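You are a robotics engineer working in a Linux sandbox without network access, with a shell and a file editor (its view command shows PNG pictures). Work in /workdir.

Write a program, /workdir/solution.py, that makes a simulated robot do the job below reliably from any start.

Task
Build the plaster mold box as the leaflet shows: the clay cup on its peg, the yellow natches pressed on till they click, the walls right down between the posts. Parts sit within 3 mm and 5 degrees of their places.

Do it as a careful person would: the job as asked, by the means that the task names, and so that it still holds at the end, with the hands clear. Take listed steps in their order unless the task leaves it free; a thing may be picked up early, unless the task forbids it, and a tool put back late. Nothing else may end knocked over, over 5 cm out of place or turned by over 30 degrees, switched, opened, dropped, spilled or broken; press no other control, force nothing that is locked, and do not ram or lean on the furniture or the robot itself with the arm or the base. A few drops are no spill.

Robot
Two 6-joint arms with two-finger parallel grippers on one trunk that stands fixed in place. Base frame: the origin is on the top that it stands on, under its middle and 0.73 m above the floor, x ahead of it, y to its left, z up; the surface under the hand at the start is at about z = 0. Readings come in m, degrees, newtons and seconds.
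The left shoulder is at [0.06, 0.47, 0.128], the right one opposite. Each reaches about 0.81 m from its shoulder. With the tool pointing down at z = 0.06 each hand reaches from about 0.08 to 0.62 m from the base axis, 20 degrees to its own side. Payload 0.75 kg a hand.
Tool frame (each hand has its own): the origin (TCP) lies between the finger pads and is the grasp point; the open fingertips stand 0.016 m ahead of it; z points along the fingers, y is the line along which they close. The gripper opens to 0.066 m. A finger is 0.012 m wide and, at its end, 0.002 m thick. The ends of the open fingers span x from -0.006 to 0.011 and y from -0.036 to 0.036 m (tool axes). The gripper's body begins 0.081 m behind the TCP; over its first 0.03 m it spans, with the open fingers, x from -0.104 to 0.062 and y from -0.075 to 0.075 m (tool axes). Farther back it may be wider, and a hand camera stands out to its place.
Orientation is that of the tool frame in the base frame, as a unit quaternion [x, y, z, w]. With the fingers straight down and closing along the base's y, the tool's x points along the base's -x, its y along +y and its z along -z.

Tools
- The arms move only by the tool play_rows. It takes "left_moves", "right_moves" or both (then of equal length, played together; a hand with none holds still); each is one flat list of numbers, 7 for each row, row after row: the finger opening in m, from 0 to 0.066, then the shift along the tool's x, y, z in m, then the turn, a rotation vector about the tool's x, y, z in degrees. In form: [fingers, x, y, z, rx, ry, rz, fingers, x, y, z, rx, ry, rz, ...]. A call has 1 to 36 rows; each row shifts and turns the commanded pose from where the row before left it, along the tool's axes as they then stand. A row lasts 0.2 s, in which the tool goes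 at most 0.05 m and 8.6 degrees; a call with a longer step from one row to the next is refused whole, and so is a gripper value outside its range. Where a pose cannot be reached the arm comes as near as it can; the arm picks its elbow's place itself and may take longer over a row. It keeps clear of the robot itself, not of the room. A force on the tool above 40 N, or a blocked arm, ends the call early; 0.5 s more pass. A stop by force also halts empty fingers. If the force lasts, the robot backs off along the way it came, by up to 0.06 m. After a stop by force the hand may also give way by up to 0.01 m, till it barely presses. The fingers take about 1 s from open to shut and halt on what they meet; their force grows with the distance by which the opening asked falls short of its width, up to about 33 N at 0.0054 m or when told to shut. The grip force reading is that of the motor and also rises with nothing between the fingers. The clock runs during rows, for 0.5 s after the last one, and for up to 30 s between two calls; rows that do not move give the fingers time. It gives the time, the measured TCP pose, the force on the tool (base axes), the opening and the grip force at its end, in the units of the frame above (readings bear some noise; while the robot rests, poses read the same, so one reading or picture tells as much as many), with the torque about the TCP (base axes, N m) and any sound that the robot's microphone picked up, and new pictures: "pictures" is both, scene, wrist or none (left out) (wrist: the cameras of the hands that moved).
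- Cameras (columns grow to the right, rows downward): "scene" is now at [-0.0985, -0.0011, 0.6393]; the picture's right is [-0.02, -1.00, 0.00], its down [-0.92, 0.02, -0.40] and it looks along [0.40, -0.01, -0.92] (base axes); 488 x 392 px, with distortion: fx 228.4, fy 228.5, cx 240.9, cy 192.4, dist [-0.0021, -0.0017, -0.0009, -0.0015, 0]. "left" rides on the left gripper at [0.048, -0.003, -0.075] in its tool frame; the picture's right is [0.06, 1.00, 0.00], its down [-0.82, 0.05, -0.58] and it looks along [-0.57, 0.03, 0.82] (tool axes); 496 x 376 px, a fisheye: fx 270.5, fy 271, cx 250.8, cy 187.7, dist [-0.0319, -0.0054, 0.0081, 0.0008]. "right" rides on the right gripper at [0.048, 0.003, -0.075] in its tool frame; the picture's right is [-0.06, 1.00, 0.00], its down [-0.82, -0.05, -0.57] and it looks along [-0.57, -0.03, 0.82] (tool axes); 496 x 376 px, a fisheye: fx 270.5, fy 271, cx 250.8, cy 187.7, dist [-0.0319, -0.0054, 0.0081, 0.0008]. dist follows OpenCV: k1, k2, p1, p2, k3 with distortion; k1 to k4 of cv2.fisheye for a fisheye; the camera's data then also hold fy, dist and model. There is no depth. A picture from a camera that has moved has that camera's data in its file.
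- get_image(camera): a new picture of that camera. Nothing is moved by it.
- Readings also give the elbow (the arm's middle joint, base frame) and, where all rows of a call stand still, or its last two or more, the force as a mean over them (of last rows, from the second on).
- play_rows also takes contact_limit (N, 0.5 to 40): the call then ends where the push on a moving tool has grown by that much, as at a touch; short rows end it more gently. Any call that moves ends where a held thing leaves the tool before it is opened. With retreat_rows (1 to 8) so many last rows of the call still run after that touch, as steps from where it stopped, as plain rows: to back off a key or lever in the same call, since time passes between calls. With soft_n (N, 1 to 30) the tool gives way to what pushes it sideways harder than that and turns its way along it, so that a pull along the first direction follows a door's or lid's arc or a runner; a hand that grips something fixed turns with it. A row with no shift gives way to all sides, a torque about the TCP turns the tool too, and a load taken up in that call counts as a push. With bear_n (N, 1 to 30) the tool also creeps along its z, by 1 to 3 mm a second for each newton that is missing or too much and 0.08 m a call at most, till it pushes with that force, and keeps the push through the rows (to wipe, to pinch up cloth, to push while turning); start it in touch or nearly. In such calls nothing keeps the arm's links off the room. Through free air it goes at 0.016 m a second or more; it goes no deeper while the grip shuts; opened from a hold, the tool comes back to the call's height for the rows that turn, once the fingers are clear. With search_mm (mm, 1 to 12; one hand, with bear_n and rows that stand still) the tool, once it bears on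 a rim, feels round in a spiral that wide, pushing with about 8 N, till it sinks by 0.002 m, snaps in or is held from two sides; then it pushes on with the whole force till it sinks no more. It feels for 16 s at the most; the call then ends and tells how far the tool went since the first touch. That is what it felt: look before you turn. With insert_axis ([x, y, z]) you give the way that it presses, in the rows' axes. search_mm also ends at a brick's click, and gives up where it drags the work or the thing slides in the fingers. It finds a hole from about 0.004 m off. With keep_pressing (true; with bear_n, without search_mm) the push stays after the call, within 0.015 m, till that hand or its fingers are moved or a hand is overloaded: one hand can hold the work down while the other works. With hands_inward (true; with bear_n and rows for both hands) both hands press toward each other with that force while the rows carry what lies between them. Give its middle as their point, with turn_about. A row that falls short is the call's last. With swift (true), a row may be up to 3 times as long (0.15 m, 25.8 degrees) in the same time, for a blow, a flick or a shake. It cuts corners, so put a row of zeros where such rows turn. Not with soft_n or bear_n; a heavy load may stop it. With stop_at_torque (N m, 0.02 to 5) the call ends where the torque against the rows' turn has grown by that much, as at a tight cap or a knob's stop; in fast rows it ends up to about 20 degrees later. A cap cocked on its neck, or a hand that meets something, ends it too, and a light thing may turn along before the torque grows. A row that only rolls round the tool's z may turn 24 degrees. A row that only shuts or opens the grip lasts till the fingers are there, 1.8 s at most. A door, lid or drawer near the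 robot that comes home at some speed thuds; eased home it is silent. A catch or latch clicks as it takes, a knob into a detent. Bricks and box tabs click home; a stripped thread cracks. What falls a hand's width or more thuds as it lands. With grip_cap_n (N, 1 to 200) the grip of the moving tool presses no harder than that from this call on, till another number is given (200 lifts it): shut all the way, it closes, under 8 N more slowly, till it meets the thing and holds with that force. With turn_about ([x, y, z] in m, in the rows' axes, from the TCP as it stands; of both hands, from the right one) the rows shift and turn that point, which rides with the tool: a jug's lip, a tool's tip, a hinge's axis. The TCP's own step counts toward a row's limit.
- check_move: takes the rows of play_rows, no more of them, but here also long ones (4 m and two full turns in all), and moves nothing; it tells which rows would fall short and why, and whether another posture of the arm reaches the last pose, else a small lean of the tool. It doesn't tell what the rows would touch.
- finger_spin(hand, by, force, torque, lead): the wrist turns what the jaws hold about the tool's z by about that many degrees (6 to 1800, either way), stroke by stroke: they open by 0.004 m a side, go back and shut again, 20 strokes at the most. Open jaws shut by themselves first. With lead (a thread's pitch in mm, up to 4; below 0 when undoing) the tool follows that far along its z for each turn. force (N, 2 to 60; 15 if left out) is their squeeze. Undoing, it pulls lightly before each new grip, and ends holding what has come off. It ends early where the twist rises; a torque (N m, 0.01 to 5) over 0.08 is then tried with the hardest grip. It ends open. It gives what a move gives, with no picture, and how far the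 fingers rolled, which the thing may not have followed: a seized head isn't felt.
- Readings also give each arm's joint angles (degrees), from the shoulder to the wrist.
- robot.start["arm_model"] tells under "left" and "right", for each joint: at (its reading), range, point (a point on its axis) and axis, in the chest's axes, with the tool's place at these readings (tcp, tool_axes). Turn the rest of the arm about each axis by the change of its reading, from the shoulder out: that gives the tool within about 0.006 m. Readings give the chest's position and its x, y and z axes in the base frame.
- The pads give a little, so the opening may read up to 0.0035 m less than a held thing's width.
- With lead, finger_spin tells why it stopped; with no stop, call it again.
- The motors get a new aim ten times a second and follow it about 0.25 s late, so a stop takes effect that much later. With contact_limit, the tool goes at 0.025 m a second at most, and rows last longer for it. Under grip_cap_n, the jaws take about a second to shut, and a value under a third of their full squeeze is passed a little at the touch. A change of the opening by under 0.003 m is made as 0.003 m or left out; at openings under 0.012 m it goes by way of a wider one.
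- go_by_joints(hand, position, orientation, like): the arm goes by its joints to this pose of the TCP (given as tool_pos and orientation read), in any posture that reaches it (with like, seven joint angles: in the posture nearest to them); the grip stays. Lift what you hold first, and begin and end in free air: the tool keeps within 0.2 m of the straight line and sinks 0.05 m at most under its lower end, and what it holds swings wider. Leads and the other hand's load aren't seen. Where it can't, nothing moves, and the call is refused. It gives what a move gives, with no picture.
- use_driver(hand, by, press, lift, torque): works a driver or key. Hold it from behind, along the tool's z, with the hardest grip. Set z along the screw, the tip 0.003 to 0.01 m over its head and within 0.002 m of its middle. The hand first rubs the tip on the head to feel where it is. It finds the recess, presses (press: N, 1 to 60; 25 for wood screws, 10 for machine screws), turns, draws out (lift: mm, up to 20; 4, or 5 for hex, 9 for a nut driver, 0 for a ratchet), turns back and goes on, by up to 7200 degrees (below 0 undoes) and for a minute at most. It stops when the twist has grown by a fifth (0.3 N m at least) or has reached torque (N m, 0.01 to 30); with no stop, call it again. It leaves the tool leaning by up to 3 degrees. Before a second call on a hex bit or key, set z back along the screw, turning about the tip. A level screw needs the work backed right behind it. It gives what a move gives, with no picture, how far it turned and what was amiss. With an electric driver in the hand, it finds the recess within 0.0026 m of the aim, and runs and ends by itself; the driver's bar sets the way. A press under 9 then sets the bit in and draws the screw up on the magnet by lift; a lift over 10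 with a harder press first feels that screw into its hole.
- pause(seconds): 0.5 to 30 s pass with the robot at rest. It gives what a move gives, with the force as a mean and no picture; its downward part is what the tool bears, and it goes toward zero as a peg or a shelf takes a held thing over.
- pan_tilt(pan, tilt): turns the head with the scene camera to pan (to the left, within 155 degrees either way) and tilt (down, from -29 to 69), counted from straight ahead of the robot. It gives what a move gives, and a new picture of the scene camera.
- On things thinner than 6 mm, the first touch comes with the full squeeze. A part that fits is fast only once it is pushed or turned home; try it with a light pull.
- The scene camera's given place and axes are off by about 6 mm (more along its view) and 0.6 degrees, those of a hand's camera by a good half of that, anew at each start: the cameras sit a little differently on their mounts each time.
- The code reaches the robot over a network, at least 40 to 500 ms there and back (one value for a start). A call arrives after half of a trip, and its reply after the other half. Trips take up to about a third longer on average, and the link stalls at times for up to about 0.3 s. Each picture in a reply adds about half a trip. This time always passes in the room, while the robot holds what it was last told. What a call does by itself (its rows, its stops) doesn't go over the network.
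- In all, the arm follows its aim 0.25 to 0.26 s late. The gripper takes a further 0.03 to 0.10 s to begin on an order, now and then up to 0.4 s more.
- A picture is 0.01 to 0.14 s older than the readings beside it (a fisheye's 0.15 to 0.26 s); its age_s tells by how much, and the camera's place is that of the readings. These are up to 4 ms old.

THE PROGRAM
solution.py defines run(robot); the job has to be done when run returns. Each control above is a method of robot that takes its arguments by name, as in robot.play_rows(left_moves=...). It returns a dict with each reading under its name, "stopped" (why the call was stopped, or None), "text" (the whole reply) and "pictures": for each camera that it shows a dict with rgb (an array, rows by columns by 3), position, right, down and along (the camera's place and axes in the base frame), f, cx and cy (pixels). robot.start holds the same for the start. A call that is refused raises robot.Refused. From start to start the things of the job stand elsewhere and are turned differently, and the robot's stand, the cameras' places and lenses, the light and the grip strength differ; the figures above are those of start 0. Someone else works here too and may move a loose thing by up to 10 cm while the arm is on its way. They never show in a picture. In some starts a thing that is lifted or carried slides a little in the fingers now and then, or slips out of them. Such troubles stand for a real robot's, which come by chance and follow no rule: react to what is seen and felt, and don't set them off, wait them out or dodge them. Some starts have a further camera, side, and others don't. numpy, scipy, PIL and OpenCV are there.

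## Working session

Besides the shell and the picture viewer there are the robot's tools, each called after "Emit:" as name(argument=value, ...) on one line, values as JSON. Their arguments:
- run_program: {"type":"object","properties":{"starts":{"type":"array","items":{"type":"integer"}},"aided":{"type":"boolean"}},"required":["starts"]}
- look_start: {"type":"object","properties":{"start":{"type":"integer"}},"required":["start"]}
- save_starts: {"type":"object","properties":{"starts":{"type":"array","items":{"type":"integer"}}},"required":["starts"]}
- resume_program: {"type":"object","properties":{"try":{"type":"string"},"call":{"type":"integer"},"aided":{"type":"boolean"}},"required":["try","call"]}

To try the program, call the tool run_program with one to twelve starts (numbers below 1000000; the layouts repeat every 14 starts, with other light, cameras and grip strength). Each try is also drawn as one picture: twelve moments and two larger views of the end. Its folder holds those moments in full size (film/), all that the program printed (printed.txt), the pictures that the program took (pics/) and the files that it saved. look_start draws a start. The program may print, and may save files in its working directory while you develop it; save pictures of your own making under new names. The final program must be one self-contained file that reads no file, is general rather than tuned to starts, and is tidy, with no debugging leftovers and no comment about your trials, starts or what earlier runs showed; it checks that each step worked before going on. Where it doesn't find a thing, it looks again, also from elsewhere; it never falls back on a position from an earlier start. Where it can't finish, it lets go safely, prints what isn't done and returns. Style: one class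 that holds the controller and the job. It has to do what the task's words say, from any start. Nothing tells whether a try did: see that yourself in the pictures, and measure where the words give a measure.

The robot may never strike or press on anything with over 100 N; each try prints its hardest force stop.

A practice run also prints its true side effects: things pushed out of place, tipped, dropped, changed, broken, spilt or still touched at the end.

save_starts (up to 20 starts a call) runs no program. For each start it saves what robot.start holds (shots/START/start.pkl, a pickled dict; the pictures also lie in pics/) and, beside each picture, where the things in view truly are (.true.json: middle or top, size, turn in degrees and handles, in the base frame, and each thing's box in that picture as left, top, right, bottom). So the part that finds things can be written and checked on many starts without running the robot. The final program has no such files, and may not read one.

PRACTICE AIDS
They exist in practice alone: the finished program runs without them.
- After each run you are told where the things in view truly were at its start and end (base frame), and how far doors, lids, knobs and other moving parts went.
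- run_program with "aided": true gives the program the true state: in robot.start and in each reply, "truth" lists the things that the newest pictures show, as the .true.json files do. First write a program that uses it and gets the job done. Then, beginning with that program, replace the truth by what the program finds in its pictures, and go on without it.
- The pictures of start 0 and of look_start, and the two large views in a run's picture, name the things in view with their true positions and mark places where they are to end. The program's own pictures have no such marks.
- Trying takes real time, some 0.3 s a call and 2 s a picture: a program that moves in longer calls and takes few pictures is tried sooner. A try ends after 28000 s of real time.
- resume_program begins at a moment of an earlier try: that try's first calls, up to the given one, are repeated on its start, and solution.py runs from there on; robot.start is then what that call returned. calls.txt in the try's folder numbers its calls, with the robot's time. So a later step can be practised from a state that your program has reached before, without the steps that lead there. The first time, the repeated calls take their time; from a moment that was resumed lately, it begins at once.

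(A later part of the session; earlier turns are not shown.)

View /workdir/v/a.png

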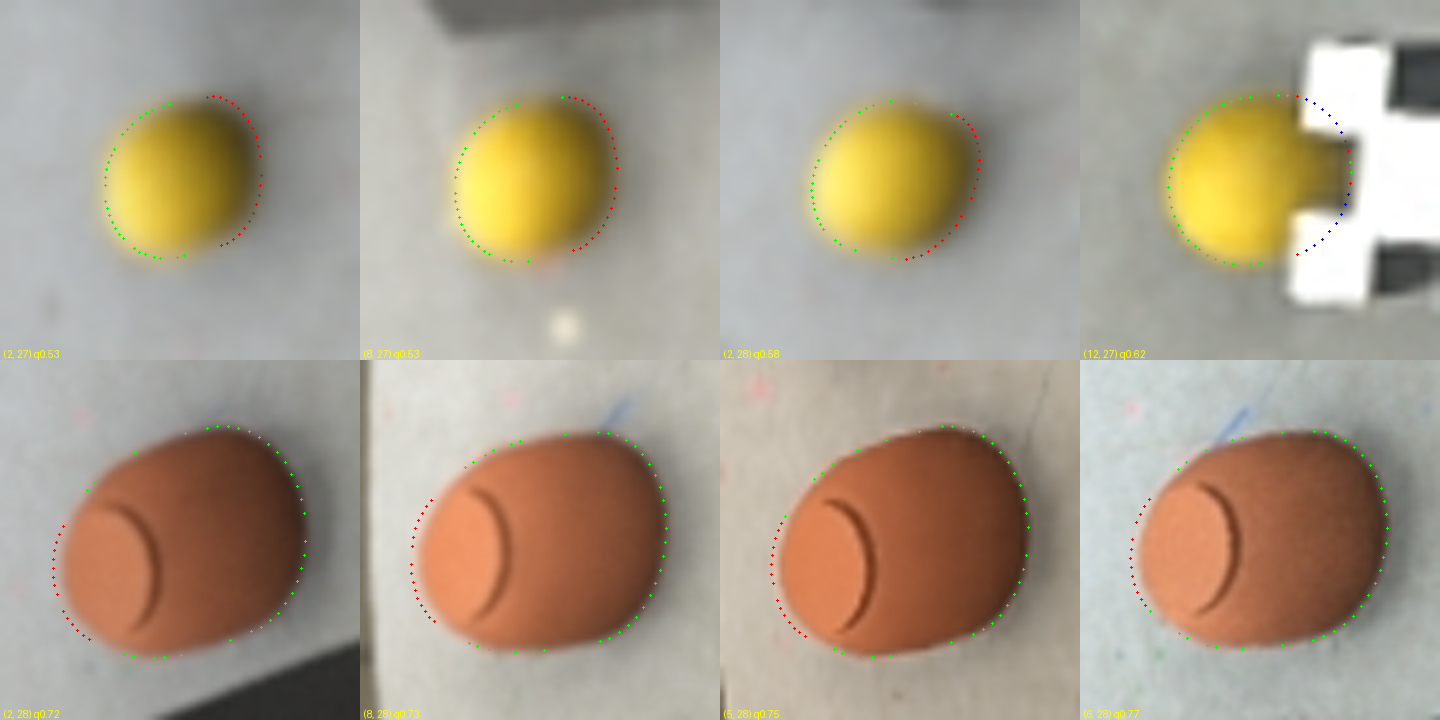

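View /workdir/v/b.png

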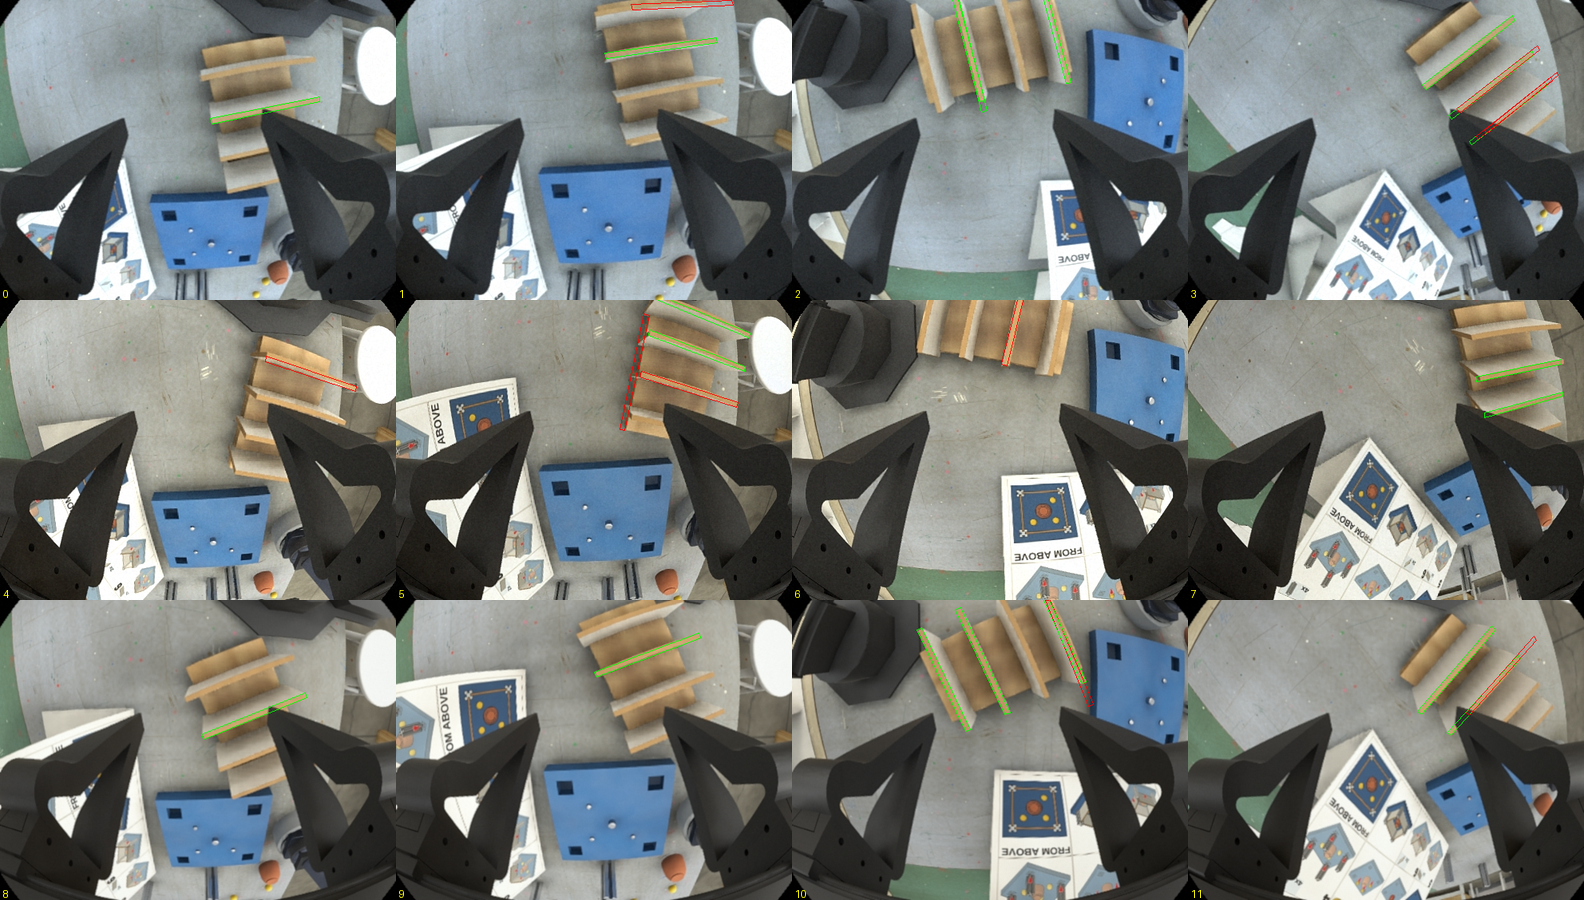

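```bash
cd /workdir && ls && cat src/a_head.py && cat mk.sh
```

```text
__pycache__
e1.py
e2.py
e3.py
e4.py
e5.py
e6.py
fits.pkl
he.pkl
kin0.py
lib.py
mk.sh
mont.py
off.py
pics
plot.py
runs
shots
solution.py
src
start0
t1.py
t10.py
t10b.py
t11.py
t12.py
t13.py
t14.py
t15.py
t2.py
t3.py
t4.py
t5.py
t6.py
t7.py
t8.py
t9.py
v
vis0.py
xlib.py
"""Builds the plaster mold box: clay cup, three natches, four corner posts, four walls."""
from types import SimpleNamespace

import cv2
import numpy as np
from scipy.optimize import least_squares
from scipy.spatial.transform import Rotation

# Sizes of the kit, in metres.
BOARD_HALF, BOARD_TOP = 0.100, 0.028
SOCKET_AT, SOCKET_HALF, SOCKET_DEPTH = 0.070, 0.0124, 0.018
POST_HALF, POST_LENGTH, SLOT_HALF, CORE_HALF = 0.012, 0.098, 0.0037, 0.006
WALL_HALF, WALL_THICK, WALL_HEIGHT, RACK_FLOOR, RACK_TOP = 0.0635, 0.006, 0.076, 0.012, 0.024

# The robot.
JOINTS = [0, 1, 3, 4, 5, 6]
STIFFNESS = np.array([43.0, 265.0, 227.0, 10.4, 37.0, 10.4])
OPEN = 0.066
UP = np.array([0.0, 0.0, 1.0])
AROUND = np.array([(np.cos(a), np.sin(a)) for a in np.linspace(0, 2 * np.pi, 60, endpoint=False)])
# Straight silhouette edges of a finger: (x, distance outward from the pad, z) at both ends.
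FINGER_EDGES = np.array([[[8.76, 3.14, 13.26], [14.75, 15.66, -15.9]],
                         [[-3.62, 0.62, 9.29], [-17.16, 4.49, -29.76]]]) * 1e-3
# Spread of an arm's unknowns: base pose, joint offsets, camera mount, sag under gravity.
CALIBRATION_SPREAD = np.r_[[0.001] * 3, 0.004, 0.004, 0.02, 0.015, 0.015, 0.06, 0.03, 0.06,
                           [0.005] * 3, [0.005] * 3, 0.001, 0.002, 0.015, 0.015]


class Trouble(Exception):
    """A step did not work out."""


def pose(rotation=np.eye(3), position=(0, 0, 0)):
    out = np.eye(4)
    out[:3, :3], out[:3, 3] = rotation, position
    return out


def shift(x=0.0, y=0.0, z=0.0):
    return pose(position=(x, y, z))


def turn(vector):
    """Rotation matrices of rotation vectors."""
    vector = np.asarray(vector, float)
    angle = np.linalg.norm(vector, axis=-1)[..., None, None] + 1e-12
    cross = np.cross(np.eye(3), vector[..., None, :]) / angle
    return np.eye(3) + np.sin(angle) * cross + (1 - np.cos(angle)) * cross @ cross


def standing(x, y, z=0.0, yaw=0.0):
    return pose(turn(UP * yaw), (x, y, z))


def pointing(position, yaw, pitch=0.0):
    """A tool pose: fingers down, camera facing `yaw`, fingers swung forward by `pitch`."""
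    return pose(turn(UP * yaw) @ turn([0, np.pi - pitch, 0]), position)


def exp(x):
    return pose(turn(x[3:6]), x[:3])


def log(T):
    return np.concatenate([T[..., :3, 3], Rotation.from_matrix(T[..., :3, :3]).as_rotvec()], -1)


def inv(T):
    return np.linalg.inv(T)


def apply(T, points):
    return np.asarray(points) @ T[:3, :3].T + T[:3, 3]


def unit(v):
    return v / (np.linalg.norm(v, axis=-1, keepdims=True) + 1e-12)


def yaw_of(T):
    return np.arctan2(T[1, 0], T[0, 0])


def wrap(angle, period=2 * np.pi):
    return (angle + period / 2) % period - period / 2


def sample(image, pixels, outside=0.0):
    grid = pixels.reshape(-1, pixels.shape[-2], 2).astype(np.float32)
    values = cv2.remap(image, grid[..., 0], grid[..., 1], cv2.INTER_LINEAR, borderValue=outside)
    return values.reshape(pixels.shape[:-1] + image.shape[2:])


def strokes(segments, spacing, margin):
    """Points along line segments, with the direction of the segment at each."""
    points, tangents = [], []
    for a, b in np.asarray(segments, float):
        length = np.linalg.norm(b - a)
        along = np.linspace(margin, length - margin, max(2, round(length / spacing)))
        points.append(a + along[:, None] * (b - a) / length)
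        tangents.append(np.tile((b - a) / length, (len(along), 1)))
    return np.vstack(points), np.vstack(tangents)


def ring(corners, z):
    """The sides of a level polygon as segments."""
    points = np.c_[corners, np.full(len(corners), z)]
    return np.stack([points, np.roll(points, -1, 0)], 1)


def rectangle(half_x, half_y, x=0.0, y=0.0):
    return np.array([(1, 1), (-1, 1), (-1, -1), (1, -1)]) * (half_x, half_y) + (x, y)


def block(place, half, rounding=0.0):
    return SimpleNamespace(place=place, half=np.array(half), rounding=rounding)


def lathed(profile, colour, **more):
    """A round kind of part: its (radius, height) profile in mm and the colour mix that it stands out in."""
    angles = np.linspace(0, 2 * np.pi, 48, endpoint=False)
    points = np.vstack([np.c_[r * np.cos(angles), r * np.sin(angles), 0 * angles + z] for r, z in profile]) * 1e-3
    radius, height = points[:, 0].max(), points[:, 2].max()
    return SimpleNamespace(points=points, colour=np.float32(colour), height=height, symmetry=0,
                           hull=block(shift(z=height / 2), (radius, radius, height / 2), radius), **more)


def extruded(outline, height, solids, spacing, **more):
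    """A kind of part with straight edges; `solids` are the (half x, half y, x, y) of the bars that make it."""
    low, high = ring(outline, 0), ring(outline, height)
    outer = np.abs(outline).max(1) > CORE_HALF
    points, tangents = map(np.vstack, zip(strokes(np.r_[low, high], spacing, 0.0015),
                                          strokes(np.stack([low[outer, 0], high[outer, 0]], 1), 0.008, 0.004)))
    return SimpleNamespace(points=points, tangents=tangents, colour=None, height=height, outline=outline,
                           solids=[block(shift(x, y, height / 2), (a, b, height / 2)) for a, b, x, y in solids],
                           hull=block(shift(z=height / 2), (*outline.max(0), height / 2)), **more)


SLOTTED_SIDE = np.array([(POST_HALF, -SLOT_HALF), (CORE_HALF, -SLOT_HALF), (CORE_HALF, SLOT_HALF),
                         (POST_HALF, SLOT_HALF), (POST_HALF, POST_HALF)])
BAR_HALF, BAR_AT = (POST_HALF - SLOT_HALF) / 2, (POST_HALF + SLOT_HALF) / 2
CUP = lathed([(27, 0), (26.8, 10), (26, 20), (25.3, 28), (24, 35), (22.4, 40), (19.3, 46), (16, 53)], (1, -1, 0),
             name="cup", floor=0.0)
NATCH = lathed([(11, 0)] + [(11 * np.cos(a), 9 + 11 * np.sin(a)) for a in np.linspace(0, np.pi / 2, 8)], (0.5, 0.5, -1),
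               name="natch", floor=0.0)
POST = extruded(np.vstack([SLOTTED_SIDE @ turn(UP * k * np.pi / 2)[:2, :2].T for k in range(4)]), POST_LENGTH,
                [(CORE_HALF, CORE_HALF, 0, 0)] + [(BAR_HALF, BAR_HALF, x, y) for x, y in rectangle(BAR_AT, BAR_AT)],
                0.003, name="post", symmetry=4, floor=0.0)
WALL = extruded(rectangle(WALL_HALF, WALL_THICK / 2), WALL_HEIGHT, [(WALL_HALF, WALL_THICK / 2, 0, 0)],
                0.005, name="wall", symmetry=2, floor=RACK_FLOOR)


class MoldBoxJob:
    """Controller and job. All positions are in the base frame, as the hand cameras see them."""

    def __init__(self, robot):
        self.robot = robot
        self.left, self.right = self.make_arm("left", 1), self.make_arm("right", -1)
        self.board = None

#!/bin/bash
# mk.sh [dev script [state_N.pkl]]: builds solution.py (and lib.py for offline use)
cat src/[a-c]_*.py $(ls src/[d-y]_*.py 2>/dev/null) > lib.py
if [ -n "$1" ]; then
  cat lib.py src/dev.py "$1" > solution.py
  python3 - "$2" >> solution.py <<'P'
import sys,base64,zlib,re
f=sys.argv[1]
print('BASE =',int(re.findall(r'state_(\d+)',f)[0]) if f else 0)
print('STATE =',repr(base64.b64encode(zlib.compress(open(f,'rb').read())).decode()) if f else None)
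P
else cat lib.py src/z_*.py > solution.py; fi
python3 -m py_compile solution.py
```

```bash
cd /workdir && cat src/b_kin.py
```

```text
    # ---------------------------------------------------------------- kinematics

    def make_arm(self, name, side):
        start = self.robot.start
        model, chest = start["arm_model"][name], np.array(start["chest position"])
        tool_axes = Rotation.from_matrix(np.array(model["tool_axes"]).T).as_matrix()
        arm = SimpleNamespace(
            name=name, side=side, q0=np.radians(model["at"])[JOINTS],
            points=np.array(model["point"])[JOINTS] + chest, axes=unit(np.array(model["axis"])[JOINTS]),
            limits=np.radians(model["range"])[JOINTS], tool0=pose(tool_axes, model["tcp"] + chest),
            calibration=np.zeros(len(CALIBRATION_SPREAD)), views=[], bias=np.zeros(6), opening=OPEN,
            pushing=None, lead=np.zeros(6))
        self.read(arm, start)
        picture = start["pictures"][name]
        axes = Rotation.from_matrix(np.c_[picture["right"], picture["down"], picture["along"]]).as_matrix()
        arm.mount = inv(arm.tool0) @ pose(axes, picture["position"])
        arm.aim, arm.anchored = arm.q + self.sag(arm, arm.q), False
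        return arm

    @staticmethod
    def chain(arm, q):
        """Tool pose as the motors would read it, and each joint's axis and place."""
        turns = turn(arm.axes * (q - arm.q0)[..., None])
        link = np.broadcast_to(np.eye(4), turns.shape[:-2] + (4, 4)).copy()
        link[..., :3, :3] = turns
        link[..., :3, 3] = arm.points - (turns @ arm.points[..., None])[..., 0]
        for j in range(1, 6):
            link[..., j, :, :] = link[..., j - 1, :, :] @ link[..., j, :, :]
        axes = (link[..., :3, :3] @ arm.axes[..., None])[..., 0]
        points = (link[..., :3, :3] @ arm.points[..., None])[..., 0] + link[..., :3, 3]
        return link[..., 5, :, :] @ arm.tool0, axes, points

    def jacobian(self, arm, q):
        tool, axes, points = self.chain(arm, q)
        return np.c_[np.cross(axes, tool[:3, 3] - points), axes].T

    def gravity(self, arm, q):
        """Rough torque of the arm's own weight about each joint."""
        tool, axes, points = self.chain(arm, q)
        weights = [(1, 8.0, (points[..., 1, :] + points[..., 2, :]) / 2),
                   (3, 8.0, 0.25 * points[..., 2, :] + 0.75 * points[..., 4, :]),
                   (4, 9.0, tool[..., :3, 3] - 0.11 * tool[..., :3, 2])]
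        torque = np.zeros(q.shape)
        for last, weight, centre in weights:
            about = (axes * np.cross(centre[..., None, :] - points, -weight * UP)).sum(-1)
            torque[..., :last + 1] += about[..., :last + 1]
        return torque

    def tool(self, arm, q=None, calibration=None):
        """Where the tool truly is at the motor readings q."""
        q = arm.q if q is None else q
        c = arm.calibration if calibration is None else calibration
        bent = q + np.r_[0, c[6:11]] + np.r_[0, c[17:21], 0] * self.gravity(arm, q)
        base = shift(*arm.points[0])
        return base @ exp(c[:6]) @ inv(base) @ self.chain(arm, bent)[0]

    @staticmethod
    def lens(arm, calibration=None):
        """The camera's pose in the tool frame."""
        return arm.mount @ exp((arm.calibration if calibration is None else calibration)[11:17])

    def solve(self, arm, target, q=None):
        """Motor readings that put the tool at the target, or None where it is out of easy reach."""
        if q is None:
            wrist = apply(target, (0, 0, -0.2)) - arm.points[1]
            home = self.chain(arm, arm.q0)[2][4] - arm.points[1]
            swing = wrap(np.arctan2(wrist[1], wrist[0]) - np.arctan2(home[1], home[0]))
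            q = np.array([arm.q0[0] + swing * arm.axes[0, 2], 0.0, 1.6, 0.0, 1.5, 0.0])
            roll = log(inv(self.chain(arm, q)[0]) @ target)[5]
            q[5] = roll * np.sign(arm.axes[5] @ arm.tool0[:3, 2])
        for _ in range(40):
            now = self.tool(arm, q)
            error = np.r_[target[:3, 3] - now[:3, 3], log(target @ inv(now))[3:]]
            if np.abs(error).max() < 1e-5:
                within = (q > arm.limits[:, 0] + 0.05) & (q < arm.limits[:, 1] - 0.05)
                return q if within.all() and q[2] > 0.45 else None
            jacobian = self.jacobian(arm, q)
            step = np.linalg.solve(jacobian.T @ jacobian + 1e-5 * np.eye(6), jacobian.T @ error)
            q = q + step * min(1.0, 0.4 / np.abs(step).max())
        return None

    # ---------------------------------------------------------------- motion

    def read(self, arm, reply):
        """Takes the arm's state from a reply; the tool pose refines the coarse joint readings."""
        q = np.radians(reply[arm.name + "_joint angles"])[JOINTS]
        seen = pose(Rotation.from_quat(reply[arm.name + "_orientation"]).as_matrix(), reply[arm.name + "_tool_pos"])
        tool = self.chain(arm, q)[0]
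        error = np.r_[seen[:3, 3] - tool[:3, 3], log(seen @ inv(tool))[3:]]
        weight = np.repeat([10.0, 1.7], 3)
        system = np.r_[self.jacobian(arm, q) * weight[:, None], np.eye(6)]
        arm.q = q + np.linalg.lstsq(system, np.r_[error * weight, np.zeros(6)], rcond=None)[0]
        arm.width, arm.reply = reply[arm.name + "_width"], reply

    def sag(self, arm, q):
        """How far each joint's aim must lie from where it is to rest."""
        return np.radians([0, -0.135, -0.11, 0, 0, 0]) * self.gravity(arm, q) + arm.bias

    def friction(self, arm, q):
        """How far each joint trails its aim while it moves."""
        return np.radians([0.15, 0.2, 0.42, 0.2, 0.2, 0.15]
                          + np.array([0, 0.07, 0, 0, 0, 0]) * np.abs(self.gravity(arm, q)))

    def play(self, arm, aims, **options):
        """Plays one row for each joint aim, split up where a step is too long."""
        steps, last = [], arm.aim
        for aim in aims:
            step = log(inv(self.chain(arm, last)[0]) @ self.chain(arm, aim)[0])
            count = int(max(np.linalg.norm(step[:3]) / 0.04, np.linalg.norm(step[3:]) / 0.13)) + 1
            steps += [last + (aim - last) * (k + 1) / count for k in range(count)]
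            last = aim
        pictures = options.pop("pictures", "none")
        for first in range(0, len(steps), 36):
            tools = self.chain(arm, np.array([arm.aim] + steps[first:first + 36]))[0]
            rows = log(inv(tools[:-1]) @ tools[1:])
            rows = np.c_[np.full(len(rows), arm.opening), rows[:, :3], np.degrees(rows[:, 3:])]
            reply = self.robot.play_rows(**{arm.name + "_moves": rows.ravel().tolist()}, **options,
                                         pictures=pictures if first + 36 >= len(steps) else "none")
            self.read(arm, reply)
            arm.aim = steps[first:first + 36][-1]
            if reply["stopped"] or "out of reach" in reply["text"]:
                arm.aim, arm.anchored = arm.q + self.sag(arm, arm.q), False
                return False
        return True

    def anchor(self, arm):
        """Gives the arm an absolute aim at the place where it stands, in free air."""
        arm.bias = np.zeros(6)
        aim = arm.q + self.sag(arm, arm.q)
        tool = self.chain(arm, aim)[0]
        reply = self.robot.go_by_joints(
            hand=arm.name, position=tool[:3, 3].tolist(),
            orientation=Rotation.from_matrix(tool[:3, :3]).as_quat().tolist(),
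            like=np.degrees(np.insert(aim, 2, 0.0)).tolist())
        self.read(arm, reply)
        arm.aim, arm.anchored = aim, True

    def follow(self, arm, path, learn=True, **options):
        """Goes through joint positions, leading each joint by its friction, and comes to rest."""
        path, arm.pushing, arm.lead = np.array([arm.q] + list(path)), None, np.zeros(6)
        steps = np.diff(path, axis=0)
        lead = np.tanh(steps / (np.radians(0.06) / len(steps)))
        aims = path[1:] + self.sag(arm, path[1:]) + lead * self.friction(arm, path[1:])
        rest = path[-1] + self.sag(arm, path[-1])
        if not self.play(arm, [*aims, aims[-1], aims[-1], rest], **options):
            return False
        if learn:
            arm.bias += 0.3 * np.clip(path[-1] - arm.q, -0.02, 0.02)
        return True

    def line(self, arm, target, step=0.012, start=None):
        """Joint positions along the straight line to the target."""
        q = arm.q if start is None else start
        begin = self.tool(arm, q)
        way = np.r_[target[:3, 3] - begin[:3, 3], log(target @ inv(begin))[3:]]
        count = int(max(np.linalg.norm(way[:3]) / step, np.linalg.norm(way[3:]) / 0.08)) + 1
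        path = []
        for k in np.arange(1, count + 1) / count:
            q = self.solve(arm, pose(turn(k * way[3:]) @ begin[:3, :3], begin[:3, 3] + k * way[:3]), q)
            if q is None:
                raise Trouble(f"the {arm.name} arm cannot reach its goal")
            path.append(q)
        return path

    def move(self, arm, target, step=0.012, **options):
        if not self.follow(arm, self.line(arm, target, step), **options):
            raise Trouble(f"the {arm.name} arm was stopped on its way")

    def swing(self, arm, target):
        """Joint positions to the target, turning the joints evenly but keeping the height on a line."""
        goal = self.solve(arm, target)
        if goal is None:
            raise Trouble(f"the {arm.name} arm cannot reach its goal")
        begin = self.tool(arm)
        count = int(max(np.abs(goal - arm.q).max() / 0.09, np.linalg.norm((target - begin)[:3, 3]) / 0.025)) + 3
        path = []
        for k in (1 - np.cos(np.pi * np.arange(1, count + 1) / count)) / 4 + np.arange(1, count + 1) / count / 2:
            q = arm.q + k * (goal - arm.q)
            level = self.tool(arm, q)
            level[2, 3] = begin[2, 3] + k * (target[2, 3] - begin[2, 3])
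            exact = self.solve(arm, level, q)
            path.append(q if exact is None else exact)
        return path

    def travel(self, arm, target, **options):
        if not self.follow(arm, self.swing(arm, target), **options):
            raise Trouble(f"the {arm.name} arm was stopped on its way")

    def settle(self, arm, target, tolerance, point=(0, 0, 0), tries=5):
        """Corrects the arm till a point of the tool is where the target has it."""
        for _ in range(tries):
            miss = apply(target, point) - apply(self.tool(arm), point)
            if np.linalg.norm(miss * (1, 1, 0.5)) < tolerance:
                return True
            self.move(arm, target)
        return False

    def push(self, arm, stages, point, **options):
        """Goes through (tool pose, force, rows) stages, bearing with each force at a point of the tool."""
        aims, (q, force) = [], arm.pushing or (arm.q, np.zeros(3))
        for target, next_force, count in stages:
            goal = self.solve(arm, target, q)
            if goal is None:
                raise Trouble(f"the {arm.name} arm cannot reach its goal")
            moving = np.tanh((goal - q) / np.radians(0.06))
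            arm.lead = np.where(np.abs(goal - q) > 1e-4, moving, arm.lead)
            for k in np.arange(1, count + 1) / count:
                now = q + k * (goal - q)
                place = apply(self.tool(arm, now), point)
                lever = [apply(self.tool(arm, now + 1e-4 * joint), point) - place for joint in np.eye(6)]
                torque = np.array(lever) / 1e-4 @ (force + k * (next_force - force))
                aims.append(now + self.sag(arm, now) + arm.lead * self.friction(arm, now) + torque / STIFFNESS)
            q, force = goal, np.asarray(next_force, float)
        arm.pushing = q, force
        return self.play(arm, aims + aims[-1:], **options)

    def fingers(self, arm, opening, **options):
        arm.opening = opening
        self.play(arm, [arm.aim] * 3, **options)
```

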